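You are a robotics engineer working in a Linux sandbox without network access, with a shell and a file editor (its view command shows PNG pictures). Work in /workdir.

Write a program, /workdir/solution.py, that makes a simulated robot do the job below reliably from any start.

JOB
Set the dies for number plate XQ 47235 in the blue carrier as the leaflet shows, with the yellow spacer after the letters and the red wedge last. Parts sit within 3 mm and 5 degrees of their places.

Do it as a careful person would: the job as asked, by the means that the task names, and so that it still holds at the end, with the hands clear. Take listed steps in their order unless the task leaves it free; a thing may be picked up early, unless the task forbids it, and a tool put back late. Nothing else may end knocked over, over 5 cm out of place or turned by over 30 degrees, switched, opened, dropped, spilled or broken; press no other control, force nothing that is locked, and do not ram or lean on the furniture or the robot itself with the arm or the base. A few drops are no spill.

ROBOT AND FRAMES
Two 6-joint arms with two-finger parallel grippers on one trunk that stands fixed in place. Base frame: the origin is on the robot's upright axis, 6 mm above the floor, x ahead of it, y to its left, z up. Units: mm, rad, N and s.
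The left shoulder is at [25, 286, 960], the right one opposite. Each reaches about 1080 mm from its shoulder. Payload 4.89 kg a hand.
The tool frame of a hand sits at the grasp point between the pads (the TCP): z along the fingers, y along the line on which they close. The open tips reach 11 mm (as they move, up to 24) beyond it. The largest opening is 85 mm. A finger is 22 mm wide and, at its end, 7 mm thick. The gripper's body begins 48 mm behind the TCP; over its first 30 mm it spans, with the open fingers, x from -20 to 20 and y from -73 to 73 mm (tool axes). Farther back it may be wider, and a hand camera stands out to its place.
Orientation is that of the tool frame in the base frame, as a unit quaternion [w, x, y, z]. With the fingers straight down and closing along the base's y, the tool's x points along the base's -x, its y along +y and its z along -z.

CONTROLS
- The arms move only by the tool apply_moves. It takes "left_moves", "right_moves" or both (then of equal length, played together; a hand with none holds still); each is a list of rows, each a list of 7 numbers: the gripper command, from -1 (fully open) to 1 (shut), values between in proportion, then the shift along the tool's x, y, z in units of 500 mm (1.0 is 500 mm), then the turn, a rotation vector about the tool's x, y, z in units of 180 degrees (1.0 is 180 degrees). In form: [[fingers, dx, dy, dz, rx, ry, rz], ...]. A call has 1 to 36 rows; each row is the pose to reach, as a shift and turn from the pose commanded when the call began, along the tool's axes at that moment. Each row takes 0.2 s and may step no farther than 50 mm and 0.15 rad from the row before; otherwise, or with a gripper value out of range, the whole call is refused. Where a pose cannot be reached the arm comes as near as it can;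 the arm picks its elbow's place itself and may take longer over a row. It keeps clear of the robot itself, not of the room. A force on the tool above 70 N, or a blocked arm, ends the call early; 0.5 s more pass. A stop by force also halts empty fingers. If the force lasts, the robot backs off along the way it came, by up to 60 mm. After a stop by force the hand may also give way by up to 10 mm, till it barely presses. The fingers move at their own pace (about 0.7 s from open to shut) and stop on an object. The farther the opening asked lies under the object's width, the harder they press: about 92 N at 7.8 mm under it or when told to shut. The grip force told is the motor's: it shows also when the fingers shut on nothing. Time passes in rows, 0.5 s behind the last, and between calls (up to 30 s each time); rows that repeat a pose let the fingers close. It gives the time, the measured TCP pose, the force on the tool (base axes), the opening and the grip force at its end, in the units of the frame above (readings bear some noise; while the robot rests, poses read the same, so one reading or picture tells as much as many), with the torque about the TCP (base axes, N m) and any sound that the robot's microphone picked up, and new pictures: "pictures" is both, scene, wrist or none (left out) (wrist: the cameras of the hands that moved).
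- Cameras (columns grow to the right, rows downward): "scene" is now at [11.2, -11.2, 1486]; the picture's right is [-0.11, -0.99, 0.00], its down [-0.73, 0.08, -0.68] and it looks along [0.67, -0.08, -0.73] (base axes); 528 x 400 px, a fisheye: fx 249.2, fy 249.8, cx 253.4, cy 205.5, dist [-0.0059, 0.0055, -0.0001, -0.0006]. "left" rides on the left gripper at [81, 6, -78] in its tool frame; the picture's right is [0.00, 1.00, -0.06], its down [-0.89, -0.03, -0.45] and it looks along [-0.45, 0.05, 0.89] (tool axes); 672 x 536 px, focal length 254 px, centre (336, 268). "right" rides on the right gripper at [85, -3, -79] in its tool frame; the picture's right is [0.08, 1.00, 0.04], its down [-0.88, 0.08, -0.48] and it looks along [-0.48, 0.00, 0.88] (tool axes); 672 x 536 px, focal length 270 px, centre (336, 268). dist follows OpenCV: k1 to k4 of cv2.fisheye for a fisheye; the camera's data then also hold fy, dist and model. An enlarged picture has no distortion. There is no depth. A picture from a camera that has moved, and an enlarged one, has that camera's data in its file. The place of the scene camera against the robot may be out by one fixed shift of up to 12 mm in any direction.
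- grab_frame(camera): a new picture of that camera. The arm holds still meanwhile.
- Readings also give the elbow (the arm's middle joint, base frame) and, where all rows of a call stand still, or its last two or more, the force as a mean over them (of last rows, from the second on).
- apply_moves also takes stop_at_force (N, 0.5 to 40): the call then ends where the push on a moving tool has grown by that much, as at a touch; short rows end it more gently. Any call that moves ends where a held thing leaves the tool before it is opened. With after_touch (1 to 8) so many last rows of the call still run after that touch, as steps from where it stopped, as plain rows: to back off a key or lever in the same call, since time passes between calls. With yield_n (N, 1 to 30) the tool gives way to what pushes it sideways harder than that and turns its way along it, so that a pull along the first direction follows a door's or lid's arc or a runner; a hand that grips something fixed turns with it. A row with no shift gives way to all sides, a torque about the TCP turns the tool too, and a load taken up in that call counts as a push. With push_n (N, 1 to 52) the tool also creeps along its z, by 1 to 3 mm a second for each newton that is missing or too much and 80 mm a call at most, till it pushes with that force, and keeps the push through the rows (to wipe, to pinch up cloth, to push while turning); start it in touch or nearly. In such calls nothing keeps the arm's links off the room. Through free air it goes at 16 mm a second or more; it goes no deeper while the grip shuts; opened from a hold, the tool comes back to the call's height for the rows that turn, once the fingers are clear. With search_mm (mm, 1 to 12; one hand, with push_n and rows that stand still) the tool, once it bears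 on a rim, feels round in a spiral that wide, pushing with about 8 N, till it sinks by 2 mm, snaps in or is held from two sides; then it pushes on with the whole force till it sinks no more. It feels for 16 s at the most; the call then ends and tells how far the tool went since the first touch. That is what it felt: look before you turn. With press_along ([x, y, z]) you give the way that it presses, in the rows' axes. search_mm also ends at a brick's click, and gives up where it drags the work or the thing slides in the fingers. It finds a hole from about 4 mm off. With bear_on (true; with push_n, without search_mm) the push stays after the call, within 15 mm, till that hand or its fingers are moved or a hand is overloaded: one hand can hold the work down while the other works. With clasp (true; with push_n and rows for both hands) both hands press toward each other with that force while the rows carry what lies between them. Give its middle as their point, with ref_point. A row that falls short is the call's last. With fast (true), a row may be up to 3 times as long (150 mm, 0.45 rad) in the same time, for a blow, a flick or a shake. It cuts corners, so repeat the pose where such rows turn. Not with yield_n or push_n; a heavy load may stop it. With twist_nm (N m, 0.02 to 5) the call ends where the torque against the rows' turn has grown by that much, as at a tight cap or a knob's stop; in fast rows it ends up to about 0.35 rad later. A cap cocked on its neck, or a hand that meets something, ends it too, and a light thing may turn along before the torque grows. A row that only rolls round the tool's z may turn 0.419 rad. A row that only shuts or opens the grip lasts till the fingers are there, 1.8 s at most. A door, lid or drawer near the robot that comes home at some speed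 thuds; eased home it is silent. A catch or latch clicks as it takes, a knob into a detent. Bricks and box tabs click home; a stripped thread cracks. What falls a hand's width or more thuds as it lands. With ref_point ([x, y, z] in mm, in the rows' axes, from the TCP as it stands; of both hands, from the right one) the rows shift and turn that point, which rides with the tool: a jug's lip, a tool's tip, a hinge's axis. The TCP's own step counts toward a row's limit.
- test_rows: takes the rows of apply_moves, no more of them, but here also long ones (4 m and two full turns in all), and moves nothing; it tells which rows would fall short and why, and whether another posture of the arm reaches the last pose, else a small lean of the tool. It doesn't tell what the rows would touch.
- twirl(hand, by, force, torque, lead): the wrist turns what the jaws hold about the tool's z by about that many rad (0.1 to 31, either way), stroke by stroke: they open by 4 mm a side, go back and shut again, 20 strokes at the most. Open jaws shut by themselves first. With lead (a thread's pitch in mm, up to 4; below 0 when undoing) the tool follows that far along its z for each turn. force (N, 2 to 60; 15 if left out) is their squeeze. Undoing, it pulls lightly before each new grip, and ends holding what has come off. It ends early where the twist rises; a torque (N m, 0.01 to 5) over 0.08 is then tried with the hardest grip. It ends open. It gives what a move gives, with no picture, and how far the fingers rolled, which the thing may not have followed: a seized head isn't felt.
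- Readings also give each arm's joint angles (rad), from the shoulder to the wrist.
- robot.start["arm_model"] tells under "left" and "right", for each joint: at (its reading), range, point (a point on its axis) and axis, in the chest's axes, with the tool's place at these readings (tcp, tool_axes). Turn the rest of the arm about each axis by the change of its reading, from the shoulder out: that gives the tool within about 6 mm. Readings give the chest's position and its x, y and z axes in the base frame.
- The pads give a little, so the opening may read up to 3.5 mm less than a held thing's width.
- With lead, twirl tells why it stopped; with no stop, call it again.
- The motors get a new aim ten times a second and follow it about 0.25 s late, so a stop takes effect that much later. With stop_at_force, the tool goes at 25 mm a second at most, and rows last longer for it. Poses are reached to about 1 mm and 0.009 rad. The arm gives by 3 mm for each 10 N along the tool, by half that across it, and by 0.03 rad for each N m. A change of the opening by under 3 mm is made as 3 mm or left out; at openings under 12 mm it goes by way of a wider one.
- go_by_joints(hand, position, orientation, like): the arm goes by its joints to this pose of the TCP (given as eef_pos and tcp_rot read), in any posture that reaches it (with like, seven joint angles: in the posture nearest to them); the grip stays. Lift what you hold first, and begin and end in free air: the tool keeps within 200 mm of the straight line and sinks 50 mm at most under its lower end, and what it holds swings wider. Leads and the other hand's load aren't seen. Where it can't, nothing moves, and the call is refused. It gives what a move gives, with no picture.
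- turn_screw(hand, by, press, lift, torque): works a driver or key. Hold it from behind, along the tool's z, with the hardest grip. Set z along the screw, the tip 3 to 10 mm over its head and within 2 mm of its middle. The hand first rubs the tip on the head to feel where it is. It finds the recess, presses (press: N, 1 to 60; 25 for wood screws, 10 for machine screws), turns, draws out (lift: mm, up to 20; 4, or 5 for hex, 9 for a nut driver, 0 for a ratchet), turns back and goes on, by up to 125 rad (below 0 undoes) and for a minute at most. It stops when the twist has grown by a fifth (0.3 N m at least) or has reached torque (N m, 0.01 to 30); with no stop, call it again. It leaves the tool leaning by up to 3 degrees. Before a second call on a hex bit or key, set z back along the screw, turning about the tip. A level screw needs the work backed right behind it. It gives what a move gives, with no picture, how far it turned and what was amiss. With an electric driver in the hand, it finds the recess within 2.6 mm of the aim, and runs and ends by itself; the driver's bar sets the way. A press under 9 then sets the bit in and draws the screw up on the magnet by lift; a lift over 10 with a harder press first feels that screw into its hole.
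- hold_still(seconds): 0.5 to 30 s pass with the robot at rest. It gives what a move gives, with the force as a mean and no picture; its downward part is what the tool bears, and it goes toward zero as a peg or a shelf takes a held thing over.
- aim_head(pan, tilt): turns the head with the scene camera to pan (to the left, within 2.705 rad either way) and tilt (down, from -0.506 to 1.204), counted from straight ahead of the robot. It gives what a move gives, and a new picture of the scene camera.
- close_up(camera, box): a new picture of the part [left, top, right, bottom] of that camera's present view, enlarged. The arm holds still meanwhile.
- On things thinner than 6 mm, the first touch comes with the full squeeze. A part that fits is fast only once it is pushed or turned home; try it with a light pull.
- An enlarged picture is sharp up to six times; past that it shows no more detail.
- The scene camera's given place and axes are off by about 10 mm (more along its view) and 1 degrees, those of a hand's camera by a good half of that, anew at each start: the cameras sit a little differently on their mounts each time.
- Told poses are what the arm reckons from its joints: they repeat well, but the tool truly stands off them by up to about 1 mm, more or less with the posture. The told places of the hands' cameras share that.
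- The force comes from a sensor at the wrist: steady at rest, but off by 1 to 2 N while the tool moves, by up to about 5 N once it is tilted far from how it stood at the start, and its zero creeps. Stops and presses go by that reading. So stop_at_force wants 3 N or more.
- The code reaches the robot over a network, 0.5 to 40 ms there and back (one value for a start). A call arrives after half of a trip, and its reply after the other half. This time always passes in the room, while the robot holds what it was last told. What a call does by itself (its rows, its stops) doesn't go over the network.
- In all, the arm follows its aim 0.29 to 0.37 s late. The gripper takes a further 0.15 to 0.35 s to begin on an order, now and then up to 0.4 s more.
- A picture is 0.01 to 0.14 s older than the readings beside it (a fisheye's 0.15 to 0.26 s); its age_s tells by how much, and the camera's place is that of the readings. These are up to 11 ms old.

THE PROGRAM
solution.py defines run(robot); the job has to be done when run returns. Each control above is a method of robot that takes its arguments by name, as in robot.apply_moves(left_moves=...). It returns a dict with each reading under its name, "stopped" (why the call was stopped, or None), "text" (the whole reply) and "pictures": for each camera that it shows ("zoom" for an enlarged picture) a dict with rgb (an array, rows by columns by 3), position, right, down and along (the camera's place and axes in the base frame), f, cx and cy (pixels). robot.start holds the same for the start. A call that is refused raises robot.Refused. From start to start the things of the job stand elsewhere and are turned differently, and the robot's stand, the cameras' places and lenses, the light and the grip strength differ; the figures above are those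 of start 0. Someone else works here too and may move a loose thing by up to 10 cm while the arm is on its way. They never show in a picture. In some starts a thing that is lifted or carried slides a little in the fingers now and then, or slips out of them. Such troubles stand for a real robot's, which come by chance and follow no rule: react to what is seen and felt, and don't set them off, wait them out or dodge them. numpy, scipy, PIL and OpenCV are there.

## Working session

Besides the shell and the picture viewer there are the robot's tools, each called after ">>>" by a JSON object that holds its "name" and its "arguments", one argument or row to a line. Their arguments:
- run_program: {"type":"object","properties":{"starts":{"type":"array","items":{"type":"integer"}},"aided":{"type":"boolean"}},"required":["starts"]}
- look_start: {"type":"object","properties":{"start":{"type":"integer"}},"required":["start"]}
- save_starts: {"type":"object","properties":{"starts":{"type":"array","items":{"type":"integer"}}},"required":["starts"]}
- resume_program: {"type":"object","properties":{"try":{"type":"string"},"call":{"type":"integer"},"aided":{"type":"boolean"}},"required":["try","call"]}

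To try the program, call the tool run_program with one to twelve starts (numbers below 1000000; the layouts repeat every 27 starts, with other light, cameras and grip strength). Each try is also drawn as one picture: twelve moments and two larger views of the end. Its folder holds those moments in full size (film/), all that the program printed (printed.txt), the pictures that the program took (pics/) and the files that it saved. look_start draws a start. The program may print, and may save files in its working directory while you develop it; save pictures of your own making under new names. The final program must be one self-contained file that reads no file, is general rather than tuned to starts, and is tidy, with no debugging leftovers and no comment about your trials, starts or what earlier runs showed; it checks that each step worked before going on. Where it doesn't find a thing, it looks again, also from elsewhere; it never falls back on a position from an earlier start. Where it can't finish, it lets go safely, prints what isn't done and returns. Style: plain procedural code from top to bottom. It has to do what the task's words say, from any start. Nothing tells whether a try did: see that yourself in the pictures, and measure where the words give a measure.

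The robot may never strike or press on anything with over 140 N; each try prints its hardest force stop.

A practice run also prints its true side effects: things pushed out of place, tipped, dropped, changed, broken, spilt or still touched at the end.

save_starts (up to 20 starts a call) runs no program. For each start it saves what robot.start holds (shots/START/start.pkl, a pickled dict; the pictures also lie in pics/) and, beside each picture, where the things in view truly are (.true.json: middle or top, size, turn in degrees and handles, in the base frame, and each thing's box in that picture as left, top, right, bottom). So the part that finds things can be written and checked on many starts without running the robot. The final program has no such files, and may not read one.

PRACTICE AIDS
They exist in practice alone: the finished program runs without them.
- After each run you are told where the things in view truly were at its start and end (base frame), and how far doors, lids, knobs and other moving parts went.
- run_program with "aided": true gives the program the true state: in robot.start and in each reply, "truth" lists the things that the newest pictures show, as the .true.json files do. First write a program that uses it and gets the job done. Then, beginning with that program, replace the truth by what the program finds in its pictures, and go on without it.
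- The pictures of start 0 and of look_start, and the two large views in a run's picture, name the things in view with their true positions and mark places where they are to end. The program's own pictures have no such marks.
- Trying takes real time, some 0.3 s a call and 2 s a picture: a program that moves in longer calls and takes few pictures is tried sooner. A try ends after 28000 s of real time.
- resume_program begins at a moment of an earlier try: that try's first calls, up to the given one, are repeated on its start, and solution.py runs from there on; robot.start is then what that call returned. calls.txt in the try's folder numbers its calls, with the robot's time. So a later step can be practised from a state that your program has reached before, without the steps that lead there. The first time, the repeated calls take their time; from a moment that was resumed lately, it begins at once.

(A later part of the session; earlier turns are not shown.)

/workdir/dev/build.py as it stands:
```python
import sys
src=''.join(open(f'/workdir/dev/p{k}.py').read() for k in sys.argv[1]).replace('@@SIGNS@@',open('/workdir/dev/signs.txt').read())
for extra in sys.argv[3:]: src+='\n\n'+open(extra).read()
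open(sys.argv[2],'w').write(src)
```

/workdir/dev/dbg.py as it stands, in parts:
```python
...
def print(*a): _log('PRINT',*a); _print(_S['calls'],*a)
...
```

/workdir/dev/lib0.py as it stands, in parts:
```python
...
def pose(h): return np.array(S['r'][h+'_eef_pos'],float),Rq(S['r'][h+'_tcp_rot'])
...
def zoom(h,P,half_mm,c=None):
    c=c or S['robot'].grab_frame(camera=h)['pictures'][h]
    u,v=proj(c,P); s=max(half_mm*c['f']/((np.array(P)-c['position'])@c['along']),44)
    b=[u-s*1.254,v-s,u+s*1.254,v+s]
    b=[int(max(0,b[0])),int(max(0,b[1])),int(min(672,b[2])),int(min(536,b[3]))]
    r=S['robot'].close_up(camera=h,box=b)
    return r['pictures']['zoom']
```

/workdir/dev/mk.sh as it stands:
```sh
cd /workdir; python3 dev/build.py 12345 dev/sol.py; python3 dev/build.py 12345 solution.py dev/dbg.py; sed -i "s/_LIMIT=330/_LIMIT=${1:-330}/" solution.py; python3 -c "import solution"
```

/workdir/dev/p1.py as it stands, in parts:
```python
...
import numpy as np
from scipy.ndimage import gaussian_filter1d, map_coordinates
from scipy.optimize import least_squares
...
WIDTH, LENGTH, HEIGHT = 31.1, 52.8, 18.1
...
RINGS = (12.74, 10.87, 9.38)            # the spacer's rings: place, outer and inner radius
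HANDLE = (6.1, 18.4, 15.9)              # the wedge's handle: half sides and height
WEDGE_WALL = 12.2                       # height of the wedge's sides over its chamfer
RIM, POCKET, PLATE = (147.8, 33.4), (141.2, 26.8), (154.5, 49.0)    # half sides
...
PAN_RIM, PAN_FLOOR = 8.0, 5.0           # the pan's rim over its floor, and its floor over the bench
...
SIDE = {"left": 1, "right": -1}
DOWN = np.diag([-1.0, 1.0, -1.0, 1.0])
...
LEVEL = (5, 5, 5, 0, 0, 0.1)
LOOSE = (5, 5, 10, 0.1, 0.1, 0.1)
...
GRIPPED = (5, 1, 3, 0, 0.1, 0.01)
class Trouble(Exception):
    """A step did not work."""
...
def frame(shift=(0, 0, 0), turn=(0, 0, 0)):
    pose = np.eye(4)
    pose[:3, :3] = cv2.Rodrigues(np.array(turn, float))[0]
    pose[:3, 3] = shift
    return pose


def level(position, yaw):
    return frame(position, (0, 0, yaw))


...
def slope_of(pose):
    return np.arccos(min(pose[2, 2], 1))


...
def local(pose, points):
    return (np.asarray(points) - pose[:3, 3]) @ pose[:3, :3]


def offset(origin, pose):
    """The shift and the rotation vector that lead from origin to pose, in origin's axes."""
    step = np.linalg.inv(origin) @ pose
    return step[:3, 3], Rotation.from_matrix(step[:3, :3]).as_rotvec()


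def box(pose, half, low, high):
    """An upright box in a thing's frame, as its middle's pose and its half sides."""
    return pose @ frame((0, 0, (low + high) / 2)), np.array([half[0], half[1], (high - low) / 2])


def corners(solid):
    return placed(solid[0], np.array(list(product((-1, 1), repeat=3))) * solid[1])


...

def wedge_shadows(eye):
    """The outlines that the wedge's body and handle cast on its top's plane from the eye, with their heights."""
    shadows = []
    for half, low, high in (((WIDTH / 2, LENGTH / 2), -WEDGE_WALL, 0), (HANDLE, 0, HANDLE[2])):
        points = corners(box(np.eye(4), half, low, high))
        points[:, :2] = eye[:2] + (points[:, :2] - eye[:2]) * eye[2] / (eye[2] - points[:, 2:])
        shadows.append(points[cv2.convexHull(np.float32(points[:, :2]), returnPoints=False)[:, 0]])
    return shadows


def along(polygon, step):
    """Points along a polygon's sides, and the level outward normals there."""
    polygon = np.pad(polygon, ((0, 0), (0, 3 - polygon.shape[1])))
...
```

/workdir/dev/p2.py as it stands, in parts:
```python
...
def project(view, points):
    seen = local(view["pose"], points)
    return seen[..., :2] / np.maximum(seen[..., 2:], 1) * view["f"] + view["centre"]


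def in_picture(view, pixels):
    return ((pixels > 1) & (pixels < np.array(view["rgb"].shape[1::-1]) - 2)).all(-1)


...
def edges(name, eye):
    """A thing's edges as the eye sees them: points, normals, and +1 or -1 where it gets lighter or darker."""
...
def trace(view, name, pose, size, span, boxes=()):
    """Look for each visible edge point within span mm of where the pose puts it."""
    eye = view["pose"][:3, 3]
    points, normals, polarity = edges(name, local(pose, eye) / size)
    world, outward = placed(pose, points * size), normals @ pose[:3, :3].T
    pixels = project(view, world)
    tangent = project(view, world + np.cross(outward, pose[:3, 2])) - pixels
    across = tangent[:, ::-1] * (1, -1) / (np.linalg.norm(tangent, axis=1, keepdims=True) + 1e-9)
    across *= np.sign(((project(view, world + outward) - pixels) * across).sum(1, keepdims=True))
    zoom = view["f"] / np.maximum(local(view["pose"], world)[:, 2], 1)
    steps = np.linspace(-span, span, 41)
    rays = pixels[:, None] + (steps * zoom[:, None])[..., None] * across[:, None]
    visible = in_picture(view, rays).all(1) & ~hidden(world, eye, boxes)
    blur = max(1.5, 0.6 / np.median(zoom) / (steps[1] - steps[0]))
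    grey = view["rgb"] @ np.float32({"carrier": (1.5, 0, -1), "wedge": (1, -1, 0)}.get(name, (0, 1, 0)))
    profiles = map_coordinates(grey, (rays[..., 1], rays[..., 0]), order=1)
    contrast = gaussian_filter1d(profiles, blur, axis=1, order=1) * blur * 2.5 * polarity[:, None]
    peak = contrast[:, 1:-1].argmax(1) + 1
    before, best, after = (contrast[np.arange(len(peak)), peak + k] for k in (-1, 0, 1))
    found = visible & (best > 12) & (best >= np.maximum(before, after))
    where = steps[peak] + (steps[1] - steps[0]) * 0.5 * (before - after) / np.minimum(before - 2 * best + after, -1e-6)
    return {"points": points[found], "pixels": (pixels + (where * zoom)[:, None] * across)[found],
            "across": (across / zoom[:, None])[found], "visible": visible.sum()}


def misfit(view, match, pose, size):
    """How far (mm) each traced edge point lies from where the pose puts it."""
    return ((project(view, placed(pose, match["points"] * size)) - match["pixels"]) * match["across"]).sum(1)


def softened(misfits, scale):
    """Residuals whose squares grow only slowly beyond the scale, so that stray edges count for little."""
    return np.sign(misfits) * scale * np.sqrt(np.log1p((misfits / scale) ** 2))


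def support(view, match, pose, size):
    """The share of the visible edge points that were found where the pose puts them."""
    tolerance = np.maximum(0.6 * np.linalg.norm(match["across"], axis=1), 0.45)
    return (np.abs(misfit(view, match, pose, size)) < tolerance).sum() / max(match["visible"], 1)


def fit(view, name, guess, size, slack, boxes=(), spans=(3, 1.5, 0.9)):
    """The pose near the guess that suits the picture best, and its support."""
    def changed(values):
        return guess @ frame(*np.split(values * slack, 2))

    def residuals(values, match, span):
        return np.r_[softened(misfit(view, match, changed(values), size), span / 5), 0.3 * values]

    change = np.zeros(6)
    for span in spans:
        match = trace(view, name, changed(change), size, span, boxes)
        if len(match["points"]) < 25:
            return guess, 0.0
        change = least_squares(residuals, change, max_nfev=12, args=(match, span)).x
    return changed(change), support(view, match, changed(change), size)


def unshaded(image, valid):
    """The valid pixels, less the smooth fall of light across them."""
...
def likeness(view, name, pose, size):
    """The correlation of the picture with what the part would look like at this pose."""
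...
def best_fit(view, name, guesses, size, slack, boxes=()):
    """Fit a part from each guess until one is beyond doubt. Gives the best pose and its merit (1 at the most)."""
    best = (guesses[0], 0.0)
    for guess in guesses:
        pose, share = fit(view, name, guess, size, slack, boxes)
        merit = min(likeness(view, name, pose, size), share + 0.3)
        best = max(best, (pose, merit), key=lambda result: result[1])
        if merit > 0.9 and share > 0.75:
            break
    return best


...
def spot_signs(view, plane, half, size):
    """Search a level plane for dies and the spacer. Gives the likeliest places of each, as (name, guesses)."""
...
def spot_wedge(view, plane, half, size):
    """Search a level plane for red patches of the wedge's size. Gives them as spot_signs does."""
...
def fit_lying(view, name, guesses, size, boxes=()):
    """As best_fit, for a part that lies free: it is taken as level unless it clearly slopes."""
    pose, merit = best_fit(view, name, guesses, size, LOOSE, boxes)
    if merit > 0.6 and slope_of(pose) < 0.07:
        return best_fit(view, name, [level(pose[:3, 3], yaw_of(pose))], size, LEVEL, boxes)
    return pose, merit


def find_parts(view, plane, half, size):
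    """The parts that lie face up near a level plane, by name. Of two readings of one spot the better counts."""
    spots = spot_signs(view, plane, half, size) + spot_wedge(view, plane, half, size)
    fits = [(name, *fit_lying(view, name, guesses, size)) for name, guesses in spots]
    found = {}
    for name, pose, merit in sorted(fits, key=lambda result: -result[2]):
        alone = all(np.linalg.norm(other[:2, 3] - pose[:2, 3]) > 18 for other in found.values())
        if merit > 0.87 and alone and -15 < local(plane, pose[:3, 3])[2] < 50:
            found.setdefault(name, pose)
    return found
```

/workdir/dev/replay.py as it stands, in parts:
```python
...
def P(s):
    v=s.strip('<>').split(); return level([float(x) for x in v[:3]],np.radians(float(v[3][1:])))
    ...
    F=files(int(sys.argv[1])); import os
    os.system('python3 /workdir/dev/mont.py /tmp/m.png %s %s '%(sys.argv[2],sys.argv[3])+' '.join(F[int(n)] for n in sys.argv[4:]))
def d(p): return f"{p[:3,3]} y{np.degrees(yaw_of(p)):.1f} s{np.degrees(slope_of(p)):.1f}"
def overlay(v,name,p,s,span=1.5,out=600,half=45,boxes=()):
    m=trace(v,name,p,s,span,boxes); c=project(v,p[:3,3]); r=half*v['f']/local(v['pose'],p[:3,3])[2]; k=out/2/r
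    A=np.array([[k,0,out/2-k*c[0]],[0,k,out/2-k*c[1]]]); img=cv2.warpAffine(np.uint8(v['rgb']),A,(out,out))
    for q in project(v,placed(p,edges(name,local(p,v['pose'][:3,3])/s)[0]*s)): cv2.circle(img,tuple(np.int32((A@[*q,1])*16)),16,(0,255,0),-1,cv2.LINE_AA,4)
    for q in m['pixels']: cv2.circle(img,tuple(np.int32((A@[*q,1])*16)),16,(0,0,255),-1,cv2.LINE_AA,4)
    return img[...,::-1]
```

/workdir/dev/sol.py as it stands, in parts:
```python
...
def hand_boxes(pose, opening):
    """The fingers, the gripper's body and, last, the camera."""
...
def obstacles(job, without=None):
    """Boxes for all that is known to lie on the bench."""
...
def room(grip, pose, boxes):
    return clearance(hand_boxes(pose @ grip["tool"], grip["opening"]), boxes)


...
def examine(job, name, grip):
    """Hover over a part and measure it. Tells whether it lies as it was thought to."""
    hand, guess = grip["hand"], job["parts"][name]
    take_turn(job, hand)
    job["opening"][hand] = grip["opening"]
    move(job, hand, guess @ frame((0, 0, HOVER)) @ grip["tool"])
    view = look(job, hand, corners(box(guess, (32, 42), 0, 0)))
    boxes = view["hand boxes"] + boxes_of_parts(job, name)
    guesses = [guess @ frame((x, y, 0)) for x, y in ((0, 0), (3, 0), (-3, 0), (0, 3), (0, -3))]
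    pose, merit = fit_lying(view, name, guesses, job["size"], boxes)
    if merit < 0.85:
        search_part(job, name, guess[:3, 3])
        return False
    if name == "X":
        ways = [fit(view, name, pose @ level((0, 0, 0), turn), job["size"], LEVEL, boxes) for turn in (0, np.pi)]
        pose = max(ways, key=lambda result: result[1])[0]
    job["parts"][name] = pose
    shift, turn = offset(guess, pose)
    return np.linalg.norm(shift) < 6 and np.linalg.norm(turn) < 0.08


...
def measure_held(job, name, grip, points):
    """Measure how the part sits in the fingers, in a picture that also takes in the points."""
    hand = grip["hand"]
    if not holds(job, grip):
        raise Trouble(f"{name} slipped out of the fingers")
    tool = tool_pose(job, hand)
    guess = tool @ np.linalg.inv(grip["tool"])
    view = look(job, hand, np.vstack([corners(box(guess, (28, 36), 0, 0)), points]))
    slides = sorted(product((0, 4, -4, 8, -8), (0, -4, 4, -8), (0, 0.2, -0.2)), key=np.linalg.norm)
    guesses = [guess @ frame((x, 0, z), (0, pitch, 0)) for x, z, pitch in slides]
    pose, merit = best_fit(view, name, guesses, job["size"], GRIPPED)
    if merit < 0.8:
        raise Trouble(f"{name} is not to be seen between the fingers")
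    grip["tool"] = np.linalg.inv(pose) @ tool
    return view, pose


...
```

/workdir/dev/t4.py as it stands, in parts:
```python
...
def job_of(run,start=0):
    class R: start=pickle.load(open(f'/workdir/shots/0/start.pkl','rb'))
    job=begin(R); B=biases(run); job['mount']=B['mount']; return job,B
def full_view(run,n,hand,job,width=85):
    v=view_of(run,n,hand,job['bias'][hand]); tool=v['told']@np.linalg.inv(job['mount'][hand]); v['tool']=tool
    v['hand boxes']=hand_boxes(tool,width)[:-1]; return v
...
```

View /tmp/m.png

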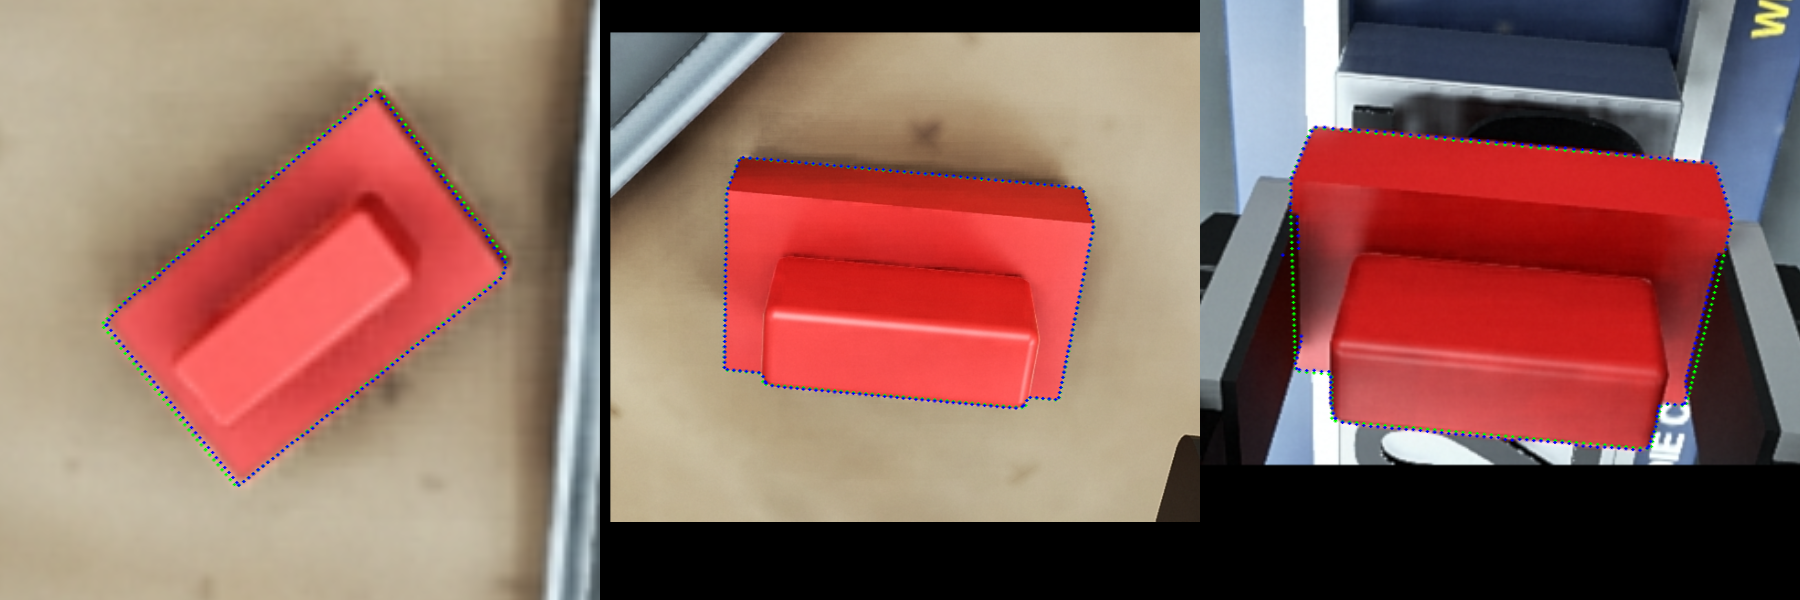

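```bash
cd /workdir && cat > dev/ed.py <<'E'
def sub(f,a,b):
    f='/workdir/dev/'+f+'.py'; s=open(f).read(); assert s.count(a)==1,(f,a,s.count(a)); open(f,'w').write(s.replace(a,b))
def put(f,name,text):
    """replace the function name by text"""
    import re
    f='/workdir/dev/'+f+'.py'; s=open(f).read(); i=s.index('\ndef '+name+'(')+1
    m=re.search(r'\n\n\n(?=def |# ---|\Z)',s[i:]); j=i+m.start()+1 if m else len(s)
    open(f,'w').write(s[:i]+text.strip('\n')+'\n'+s[j:] if text else s[:i]+s[j+2:])
E
PYTHONPATH=dev python3 - <<'E'
from ed import *
sub('p2','''            "across": (across / zoom[:, None])[found], "visible": visible.sum()}''','''            "across": (across / zoom[:, None])[found], "bloom": (polarity / zoom)[found], "visible": visible.sum()}''')
put('p2','fit','''
def fit(view, name, guess, size, slack, boxes=(), spans=(3, 1.5, 0.9)):
    """The pose near the guess that suits the picture best, and its support. Light may bloom over the edges."""
    def changed(values):
        return guess @ frame(*np.split(values[:6] * slack, 2))

    def residuals(values, match, span):
        misfits = misfit(view, match, changed(values), size) + 0.2 * values[6] * match["bloom"]
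        return np.r_[softened(misfits, span / 5), 0.3 * values]

    change = np.zeros(7)
    for span in spans:
        match = trace(view, name, changed(change), size, span, boxes)
        if len(match["points"]) < 25:
            return guess, 0.0
        change = least_squares(residuals, change, max_nfev=12, args=(match, span)).x
    return changed(change), support(view, match, changed(change), size)
''')
E
bash dev/mk.sh; cat > /tmp/a.py <<'E'
from t4 import *
job,B=job_of(10); job['bias']={h:B[h] for h in SIDE}; s=B['size']
def groups(v,p):
    m=trace(v,'wedge',p,s,1.2); e=misfit(v,m,p,s); z=m['points'][:,2]; x=m['points'][:,0]
    return ' '.join('%s %.2f(%d)'%(k,-e[g].mean(),g.sum()) for k,g in (('foot',z<-12.1),('vert',(z>-12.1)&(z<-.01)),('side',(abs(z)<.01)&(abs(x)<15.4)),('far',(abs(z)<.01)&(abs(x)>15.4)),('handle',z>15.8)) if g.any())
for n,h,g in ((30,'right','<871.0 -370.4 753.0 y48.9 s0.0>'),(253,'right','<852.4 -3.8 756.2 y6.4 s0.0>'),(235,'right','<871.4 -371.0 751.5 y48.7 s>')):
    v=full_view(10,n,h,job,66)
    p,m=fit_lying(v,'wedge',[P(g)],s,v['hand boxes']); print(n,d(p),m,fit(v,'wedge',p,s,LEVEL)[1],d(fit(v,'wedge',p,s,LOOSE)[0]),groups(v,p))
g=np.linalg.inv(P('<871.3 -370.6 762.4 y48.7 s0.1>')@level((0,0,0),np.pi)@DOWN)@p
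for n in (243,260):
  v=full_view(10,n,'right',job,52.8); guess=v['tool']@g; print(groups(v,guess))
  for x,z,pi in ((0,0,0),(2,0,0),(0,3,0)):
    p,sh=fit(v,'wedge',guess@frame((x,0,z),(0,pi,0)),s,GRIPPED); print(n,x,z,pi,*offset(guess,p),'%.2f %.2f'%(sh,likeness(v,'wedge',p,s)))
for n,h,name,g in ((49,'left','X','<752.2 165.6 801.7 y-83.4 s0.6>'),(67,'left','Q','<756.0 133.0 802.3 y-83.2 s0.7>'),(85,'right','spacer','<751.0 164.5 801.0 y-83.5 s0.4>'),(103,'left','4','<762.0 70.3 801.1 y-83.6 s0.7>')):
    v=full_view(10,n,h,job,52.8); p,sh=fit(v,name,P(g),s,GRIPPED); print(name,d(p),local(p,v['tool'][:3,3]),'%.2f %.2f'%(sh,likeness(v,name,p,s)))
for n,h,pl in ((30,'right','<844.0 -327.3 757.1 y-83.5 s0.0>'),(32,'right','<813.4 -59.1 757.1 y-83.5 s0.0>'),(35,'left','<782.9 209.2 757.1 y-83.5 s0.0>'),(37,'left','<752.4 477.5 757.1 y-83.5 s0.0>'),(251,'right','<851.5 -4.4 757.1 y-83.6 s0.0>')):
    v=full_view(10,n,h,job); print(n,{k:d(p) for k,p in find_parts(v,P(pl),(150,185),s).items()})
E
PYTHONPATH=$PYTHONPATH:dev python3 /tmp/a.py
```

```text
30 [ 873.59 -371.04  742.18] y48.2 s4.6 0.9762309 1.0 [ 873.7  -371.07  741.65] y48.2 s4.7 foot 0.01(83) vert 0.06(7) side -0.00(32) far 0.02(53)
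253 [851.93  -3.82 756.17] y6.4 s0.0 0.9854103 1.0 [852.03  -3.81 756.04] y6.4 s0.9 foot 0.08(49) vert -0.10(12) side -0.02(64) far -0.05(11) handle 0.14(46)
235 [ 871.66 -370.85  751.07] y48.8 s0.0 0.9933234 1.0 [ 871.61 -370.92  750.94] y48.8 s0.9 foot 0.08(49) vert -0.05(12) side -0.03(64) far -0.06(11) handle 0.12(46)
foot 0.22(47) vert -0.07(18) side -0.53(50) far -0.20(8) handle 0.17(63)
243 0 0 0 [-0.27  0.09 -0.46] [ 0.   -0.07 -0.  ] 0.79 0.87
243 2 0 0 [-0.27  0.09 -0.46] [-0.   -0.07 -0.  ] 0.79 0.87
243 0 3 0 [-0.15  0.11 -0.29] [ 0.   -0.06 -0.  ] 0.75 0.87
foot 0.42(47) vert 0.13(18) side -0.38(49) far -0.18(8) handle 0.14(63)
260 0 0 0 [ 0.04  0.06 -0.34] [-0.   -0.08 -0.  ] 0.79 0.86
260 2 0 0 [ 0.05  0.06 -0.34] [-0.   -0.08 -0.  ] 0.79 0.86
260 0 3 0 [ 0.07  0.05 -0.31] [-0.   -0.08 -0.  ] 0.80 0.86
X [752.35 165.94 801.23] y-83.3 s0.2 [ 0.57  0.09 11.75] 0.95 0.93
Q [756.12 133.38 801.82] y-83.1 s0.4 [ 0.4   0.04 11.23] 0.98 0.92
spacer [750.95 164.09 800.25] y-83.3 s0.3 [-0.46  0.43 11.78] 0.90 0.92
4 [762.19  70.58 800.53] y-83.6 s0.4 [ 0.01  0.1  12.6 ] 0.93 0.92
30 {'2': '[ 721.72 -381.98  752.25] y-67.9 s0.0', '3': '[ 899.66 -249.88  757.41] y111.4 s0.0'}
32 {'8': '[ 826.82 -143.75  757.89] y-83.6 s0.0', '5': '[881.    33.37 755.91] y-114.5 s0.0', 'spacer': '[ 914.39 -148.89  758.59] y157.5 s0.0', 'X': '[ 713.07 -173.39  757.94] y85.0 s0.0'}
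35 {'Q': '[863.94 135.62 757.38] y141.9 s0.0', 'K': '[695.2  283.13 756.53] y-83.5 s0.0', '1': '[777.87 292.7  755.71] y-83.4 s0.0'}
37 {'7': '[743.09 381.45 756.32] y44.1 s0.0', '4': '[846.4  377.48 756.62] y-140.9 s0.0'}
251 {'5': '[774.35 -21.55 770.27] y-83.2 s4.5', '3': '[770.74  10.02 769.82] y-83.6 s0.0', '2': '[766.47  41.08 769.28] y-83.5 s0.0', '7': '[763.53  72.8  767.65] y-83.5 s0.0', '4': '[759.83 104.65 766.31] y-83.5 s0.0', '8': '[ 827.01 -143.28  757.8 ] y-83.5 s0.0', 'wedge': '[851.18  -4.64 759.44] y6.3 s0.0'}
```

```bash
cd /workdir && PYTHONPATH=dev python3 - <<'E'
from ed import *
sub('p2','''    grey = view["rgb"] @ np.float32({"carrier": (1.5, 0, -1), "wedge": (1, -1, 0)}.get(name, (0, 1, 0)))
    profiles = map_coordinates(grey, (rays[..., 1], rays[..., 0]), order=1)
''','''    red, green, blue = cv2.split(cv2.remap(view["rgb"], np.float32(rays), None, cv2.INTER_LINEAR))
    profiles = {"carrier": 1.5 * red - blue, "wedge": 250 * (red - green) / (red + 50)}.get(name, green)
''')
sub('p1','from scipy.ndimage import gaussian_filter1d, map_coordinates','from scipy.ndimage import gaussian_filter1d')
sub('p2','''    if merit > 0.6 and slope_of(pose) < 0.07:''','''    if merit > 0.6 and slope_of(pose) < np.linalg.norm(local(view["pose"], pose[:3, 3])) / 2300:''')
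E
bash dev/mk.sh; PYTHONPATH=$PYTHONPATH:dev python3 /tmp/a.py
```

```text
30 [ 872.97 -371.31  743.18] y48.5 s0.0 0.96525764 1.0 [ 872.74 -370.99  745.84] y48.5 s3.0 foot 0.26(83) vert 0.28(7) side 0.22(32) far 0.28(53)
253 [851.6   -3.89 756.78] y6.4 s0.0 0.9899598 1.0 [851.7   -3.88 756.62] y6.5 s0.9 foot 0.09(49) vert -0.25(12) side -0.03(64) far -0.04(11) handle 0.11(46)
235 [ 871.69 -370.81  751.14] y48.8 s0.0 0.99359167 1.0 [ 871.64 -370.88  751.02] y48.8 s0.9 foot 0.09(49) vert -0.07(12) side -0.03(64) far -0.05(11) handle 0.13(46)
foot 0.45(47) vert -0.07(18) side -0.14(47) far -0.20(8) handle 0.18(63)
243 0 0 0 [-0.05  0.13 -0.16] [-0.   -0.05 -0.  ] 0.72 0.86
243 2 0 0 [-0.04  0.13 -0.17] [ 0.   -0.05 -0.  ] 0.73 0.87
243 0 3 0 [ 0.    0.15 -0.08] [ 0.   -0.04 -0.  ] 0.74 0.87
foot 0.64(47) vert 0.12(18) side 0.01(44) far -0.17(8) handle 0.16(63)
260 0 0 0 [ 0.27  0.05 -0.02] [ 0.   -0.06 -0.  ] 0.75 0.87
260 2 0 0 [ 0.28  0.05 -0.02] [ 0.   -0.06 -0.  ] 0.74 0.87
260 0 3 0 [0.29 0.05 0.01] [ 0.   -0.06 -0.  ] 0.75 0.87
X [752.35 165.94 801.23] y-83.3 s0.2 [ 0.57  0.09 11.75] 0.95 0.93
Q [756.12 133.38 801.82] y-83.1 s0.4 [ 0.4   0.04 11.23] 0.98 0.92
spacer [750.95 164.09 800.25] y-83.3 s0.3 [-0.46  0.43 11.78] 0.90 0.92
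4 [762.19  70.58 800.53] y-83.6 s0.4 [ 0.01  0.1  12.6 ] 0.93 0.92
30 {'2': '[ 721.72 -381.98  752.25] y-67.9 s0.0', '3': '[ 899.66 -249.88  757.41] y111.4 s0.0', 'wedge': '[ 872.96 -371.31  743.21] y48.5 s0.0'}
32 {'8': '[ 826.82 -143.75  757.9 ] y-83.6 s0.0', '5': '[881.    33.37 755.91] y-114.5 s0.0', 'spacer': '[ 914.39 -148.89  758.59] y157.5 s0.0', 'X': '[ 713.07 -173.39  757.94] y85.0 s0.0'}
35 {'Q': '[863.95 135.62 757.38] y141.9 s0.0', 'K': '[695.2  283.13 756.52] y-83.5 s0.0', '1': '[777.87 292.7  755.71] y-83.4 s0.0'}
37 {'7': '[743.09 381.45 756.32] y44.1 s0.0', '4': '[846.39 377.48 756.62] y-140.9 s0.0'}
251 {'5': '[774.36 -21.52 769.69] y-83.5 s0.0', '3': '[770.75  10.03 769.81] y-83.6 s0.0', '2': '[766.47  41.08 769.28] y-83.5 s0.0', '7': '[763.53  72.8  767.65] y-83.5 s0.0', '4': '[759.84 104.65 766.32] y-83.5 s0.0', 'wedge': '[848.84  -5.39 766.37] y6.3 s0.0', '8': '[ 827.01 -143.28  757.8 ] y-83.5 s0.0'}
```

```bash
cd /workdir && cat > /tmp/b.py <<'E'
from t4 import *
job,B=job_of(10); job['bias']={h:B[h] for h in SIDE}; s=B['size']
ims=[]
calls={int(l.split()[0]):('left' if 'left' in l else 'right') for l in open('/workdir/runs/010_start0/calls.txt') if 'close_up' in l}
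for n,h in calls.items():
    if n in (235,243,253,260): continue
    p=P('<871.69 -370.81 751.6 y48.8 s>') if n<240 else P('<851.7 -3.85 756.7 y6.4 s>')
    v=full_view(10,n,h,job,66)
    if in_picture(v,project(v,p[:3,3])): print(n,h,local(p,v['pose'][:3,3])); ims.append(overlay(v,'wedge',p,s,out=450))
cv2.imwrite('/tmp/m.png',np.hstack(ims[:4]))
E
PYTHONPATH=$PYTHONPATH:dev python3 /tmp/b.py; sed -n 5,6p runs/010_start0/calls.txt | cut -c1-200
```

```text
3 right [183.13 375.97 397.3 ]
30 right [-30.48  89.09 381.19]
179 right [-142.96  136.82  301.32]
251 right [-90.7  -18.85 285.66]
5 5.7 s close_up
6 9.7 s apply_moves
```

View /tmp/m.png

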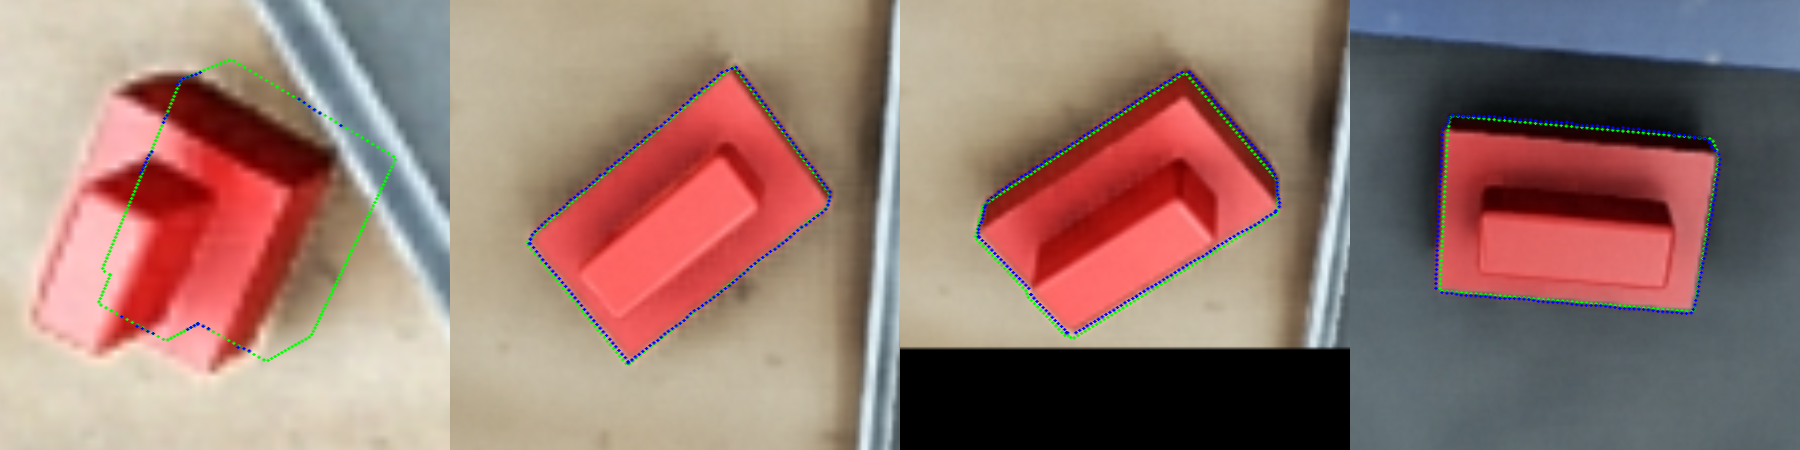

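```bash
cd /workdir && PYTHONPATH=dev python3 - <<'E'
from ed import *
sub('p2','"wedge": 250 * (red - green) / (red + 50)}','"wedge": red - green}')
sub('p1','''WEDGE_WALL = 12.2                       # height of the wedge's sides over its chamfer''','''TAPER = (3.9, 5.9)                      # the chamfer round the wedge's foot: width and height''')
put('p1','wedge_shadows','''
def wedge_shadows(eye):
    """The outlines that the wedge's body and handle cast on its top's plane from the eye, with their heights."""
    half, origin = np.array([WIDTH, LENGTH]) / 2, np.eye(4)
    body = [box(origin, half, TAPER[1] - HEIGHT, 0), box(origin, half - TAPER[0], -HEIGHT, 0)]
    shadows = []
    for solids in (body, [box(origin, HANDLE, 0, HANDLE[2])]):
        points = np.vstack([corners(solid) for solid in solids])
        points[:, :2] = eye[:2] + (points[:, :2] - eye[:2]) * eye[2] / (eye[2] - points[:, 2:])
        shadows.append(points[cv2.convexHull(np.float32(points[:, :2]), returnPoints=False)[:, 0]])
    return shadows
''')
sub('p1','HANDLE = (6.1, 18.4, 15.9) ','HANDLE = (6.2, 18.4, 16.0) ')
put('p2','find_parts','''
def find_parts(view, plane, half, size):
    """The parts that lie face up, by name. Of two readings of one spot the better counts.

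    The plane is that of the parts' tops in the pan. What seems to be sunk in the bench is nearer than it looks.
    """
    spots = spot_signs(view, plane, half, size) + spot_wedge(view, plane, half, size)
    fits = [(name, *fit_lying(view, name, guesses, size)) for name, guesses in spots]
    found = {}
    for name, pose, merit in sorted(fits, key=lambda result: -result[2]):
        alone = all(np.linalg.norm(other[:2, 3] - pose[:2, 3]) > 18 for other in found.values())
        height, ray = pose[2, 3] - plane[2, 3], view["pose"][:3, 3] - pose[:3, 3]
        if merit > 0.87 and alone and -25 < height < 50:
            found.setdefault(name, frame(ray / ray[2] * max(-PAN_FLOOR - height, 0)) @ pose)
    return found
''')
sub('p5','''    return np.linalg.norm(shift) < 6 and np.linalg.norm(turn) < 0.08
''','''    return np.linalg.norm(shift) < 6 and np.linalg.norm(turn) < 0.08 and room(grip, pose, obstacles(job, name)) > 1
''')
sub('p5','''    if merit < 0.8:
        raise Trouble(f"{name} is not to be seen between the fingers")''','''    if merit < 0.75:
        raise Trouble(f"{name} is not to be seen between the fingers")''')
E
bash dev/mk.sh; PYTHONPATH=$PYTHONPATH:dev python3 /tmp/a.py | cut -c1-250
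```

```text
30 [ 875.4  -372.37  734.24] y48.6 s0.0 0.91685545 1.0 [ 874.32 -371.46  739.26] y48.3 s3.5 foot 0.24(83) vert 0.30(7) side 0.22(32) far 0.29(53)
253 [851.94  -3.82 756.1 ] y6.4 s0.0 0.98512864 1.0 [851.99  -3.81 756.01] y6.4 s0.4 foot 0.06(49) vert -0.10(12) side -0.01(64) far -0.02(11) handle 0.04(46)
235 [ 871.66 -370.85  750.99] y48.8 s0.0 0.9944296 1.0 [ 871.64 -370.88  750.92] y48.7 s0.4 foot 0.05(49) vert -0.04(12) side -0.01(64) far -0.01(11) handle 0.03(46)
foot 0.18(47) vert -0.07(18) side -0.51(50) far -0.14(8) handle 0.10(65)
243 0 0 0 [-0.49  0.03 -0.58] [ 0.   -0.05 -0.  ] 0.78 0.87
243 2 0 0 [-0.48  0.04 -0.57] [ 0.   -0.05 -0.  ] 0.78 0.87
243 0 3 0 [-0.44  0.04 -0.53] [ 0.   -0.05 -0.  ] 0.77 0.87
foot 0.38(47) vert 0.13(18) side -0.35(49) far -0.12(8) handle 0.07(65)
260 0 0 0 [-0.1   0.04 -0.34] [ 0.   -0.06 -0.  ] 0.80 0.87
260 2 0 0 [-0.08  0.04 -0.32] [ 0.   -0.06 -0.  ] 0.80 0.86
260 0 3 0 [-0.08  0.04 -0.31] [-0.   -0.06 -0.  ] 0.81 0.86
X [752.35 165.94 801.23] y-83.3 s0.2 [ 0.57  0.09 11.75] 0.95 0.93
Q [756.12 133.38 801.82] y-83.1 s0.4 [ 0.4   0.04 11.23] 0.98 0.92
spacer [750.95 164.09 800.25] y-83.3 s0.3 [-0.46  0.43 11.78] 0.90 0.92
4 [762.19  70.58 800.53] y-83.6 s0.4 [ 0.01  0.1  12.6 ] 0.93 0.92
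30 {'2': '[ 721.72 -381.98  752.25] y-67.9 s0.0', '3': '[ 899.66 -249.88  757.41] y111.4 s0.0', 'wedge': '[ 871.33 -370.7   752.1 ] y48.6 s0.0'}
32 {'8': '[ 826.82 -143.75  757.9 ] y-83.6 s0.0', '5': '[881.    33.37 755.91] y-114.5 s0.0', 'spacer': '[ 914.39 -148.89  758.59] y157.5 s0.0', 'X': '[ 713.07 -173.39  757.94] y85.0 s0.0'}
35 {'Q': '[863.95 135.62 757.38] y141.9 s0.0', 'K': '[695.2  283.13 756.52] y-83.5 s0.0', '1': '[777.87 292.7  755.71] y-83.4 s0.0'}
37 {'7': '[743.09 381.45 756.32] y44.1 s0.0', '4': '[846.39 377.48 756.62] y-140.9 s0.0'}
251 {'5': '[774.36 -21.52 769.69] y-83.5 s0.0', '3': '[770.75  10.03 769.81] y-83.6 s0.0', '2': '[766.47  41.08 769.28] y-83.5 s0.0', '7': '[763.53  72.8  767.65] y-83.5 s0.0', '4': '[759.84 104.65 766.32] y-83.5 s0.0', '8': '[ 827.01 -143.28  757.8 
```

```bash
cd /workdir && PYTHONPATH=dev python3 - <<'E'
from ed import *
sub('p2','-25 < height < 50','-35 < height < 50')
sub('p5','''guesses, job["size"], GRIPPED)''','''guesses, job["size"], GRIPPED, hand_boxes(tool, grip["width"] - 2)[:2])''')
E
bash dev/mk.sh; sed -i "s/s,GRIPPED)/s,GRIPPED,hand_boxes(v['tool'],50.8)[:4])/" /tmp/a.py; PYTHONPATH=$PYTHONPATH:dev python3 /tmp/a.py | cut -c1-250 | sed -n 4,15p
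```

```text
foot 0.18(47) vert -0.07(18) side -0.51(50) far -0.14(8) handle 0.10(65)
243 0 0 0 [-0.02  0.06 -0.05] [-0.   -0.02 -0.  ] 0.99 0.87
243 2 0 0 [-0.01  0.06 -0.05] [-0.   -0.02 -0.  ] 0.99 0.87
243 0 3 0 [ 0.    0.06 -0.03] [-0.   -0.02 -0.  ] 0.99 0.87
foot 0.38(47) vert 0.13(18) side -0.35(49) far -0.12(8) handle 0.07(65)
260 0 0 0 [0.39 0.   0.23] [ 0.   -0.02 -0.  ] 0.99 0.86
260 2 0 0 [0.4  0.   0.23] [-0.   -0.02 -0.  ] 0.99 0.86
260 0 3 0 [0.41 0.   0.25] [-0.   -0.02 -0.  ] 0.99 0.87
X [752.37 166.54 801.9 ] y-83.2 s0.2 [ 1.08  0.01 11.08] 0.95 0.93
Q [756.1  133.71 802.2 ] y-83.1 s0.1 [ 0.67  0.02 10.85] 0.98 0.93
spacer [750.96 164.   800.36] y-83.3 s0.2 [-0.53  0.43 11.67] 0.90 0.92
4 [762.22  71.06 801.08] y-83.6 s0.1 [ 0.38  0.02 12.05] 0.92 0.92
```

```bash
cd /workdir && PYTHONPATH=dev python3 - <<'E'
from ed import *
sub('p5','grip["width"] - 2)[:2]','grip["width"] - 2)[:4]')
sub('p2','if merit > 0.9 and share > 0.75:','if merit > 0.85 and share > 0.8:')
E
bash dev/mk.sh 330
```

```text
(no output)
```

>>> {"name": "run_program", "arguments": {
  "starts": [1,3],
  "aided": true
}}

```text
start 1: the program ran to its end; ended at 365 s after 193 calls; force stops 0; side effects: none; picture: runs/011_start1/film.png
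truly, at the start (base frame, mm): letter x die middle [794.0, -22.0, 747.0], turned -2.0 degrees; letter q die middle [901.0, 136.0, 747.0], turned -56.0 degrees; seal spacer middle [1005.0, 30.0, 745.0], turned 163.0 degrees; figure four die middle [755.0, -475.0, 747.0], turned 30.0 degrees; figure seven die middle [972.0, -414.0, 747.0], turned -112.0 degrees; figure two die middle [876.0, -505.0, 747.0], turned 75.0 degrees; figure three die middle [948.0, -272.0, 747.0], turned 11.0 degrees; figure five die middle [1029.0, 120.0, 747.0], turned 10.0 degrees; locking wedge middle [914.0, -607.0, 749.0], turned -91.0 degrees; letter k die middle [854.0, 68.0, 747.0], turned -96.0 degrees; figure one die middle [937.0, 59.0, 747.0], turned -96.0 degrees; die carrier middle [875.0, -153.0, 746.0], turned -96.0 degrees; die pan middle [905.0, -156.0, 738.0], turned -96.0 degrees
truly, at the end (base frame, mm): letter x die middle [889.0, -29.0, 760.0], turned -96.0 degrees; letter q die middle [885.0, -60.0, 760.0], turned -96.0 degrees; seal spacer middle [805.0, -72.0, 752.0], turned -6.0 degrees; figure four die middle [755.0, -475.0, 747.0], turned 30.0 degrees; figure seven die middle [972.0, -414.0, 747.0], turned -112.0 degrees; figure two die middle [876.0, -505.0, 747.0], turned 75.0 degrees; figure three die middle [948.0, -272.0, 747.0], turned 11.0 degrees; figure five die middle [1029.0, 120.0, 747.0], turned 10.0 degrees; locking wedge middle [914.0, -607.0, 749.0], turned -91.0 degrees
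47 Trying again: the right hand did not get through: stopped in row 4 (right hand): the held thing left the tool; the commanded pose is now the measured one.
121 Trying again: the left hand does not reach [795. -73. 808.].
140 Trying again: the right hand did not get through: stopped in row 8 (right hand): the held thing left the tool; the commanded pose is now the measured one.
192 Giving up: spacer is not to be found.
193 Not set: spacer, 4, 7, 2, 3, 5, wedge.
193 real 350 s

start 3: the program ran to its end; ended at 579 s after 301 calls; force stops 0; side effects: none; picture: runs/011_start3/film.png
truly, at the start (base frame, mm): letter x die middle [948.0, 297.0, 748.0], turned 24.0 degrees; letter q die middle [1031.0, -46.0, 748.0], turned 175.0 degrees; seal spacer middle [903.0, -132.0, 746.0], turned -57.0 degrees; figure four die middle [800.0, -67.0, 748.0], turned 152.0 degrees; figure seven die middle [832.0, -169.0, 748.0], turned 173.0 degrees; figure two die middle [941.0, 509.0, 748.0], turned -84.0 degrees; figure three die middle [827.0, 498.0, 748.0], turned -9.0 degrees; figure five die middle [746.0, 590.0, 743.0], turned 106.0 degrees; locking wedge middle [994.0, 41.0, 754.0], turned -58.0 degrees; letter k die middle [795.0, 374.0, 748.0], turned -83.0 degrees; figure one die middle [873.0, 384.0, 748.0], turned -83.0 degrees; die carrier middle [864.0, 158.0, 747.0], turned -83.0 degrees; die pan middle [891.0, 161.0, 738.0], turned -83.0 degrees
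truly, at the end (base frame, mm): letter x die middle [848.0, 288.0, 761.0], turned -83.0 degrees; letter q die middle [852.0, 256.0, 761.0], turned -83.0 degrees; seal spacer middle [856.0, 224.0, 760.0], turned 97.0 degrees; figure four die middle [859.0, 192.0, 761.0], turned -83.0 degrees; figure seven die middle [863.0, 159.0, 761.0], turned -83.0 degrees; figure two die middle [868.0, 127.0, 761.0], turned -83.0 degrees; figure three die middle [872.0, 95.0, 761.0], turned -83.0 degrees; figure five die middle [876.0, 63.0, 761.0], turned -83.0 degrees; locking wedge middle [880.0, 29.0, 768.0], turned -84.0 degrees; letter k die middle [795.0, 374.0, 748.0], turned -83.0 degrees
301 All nine parts sit in their slots.
301 real 539 s
```

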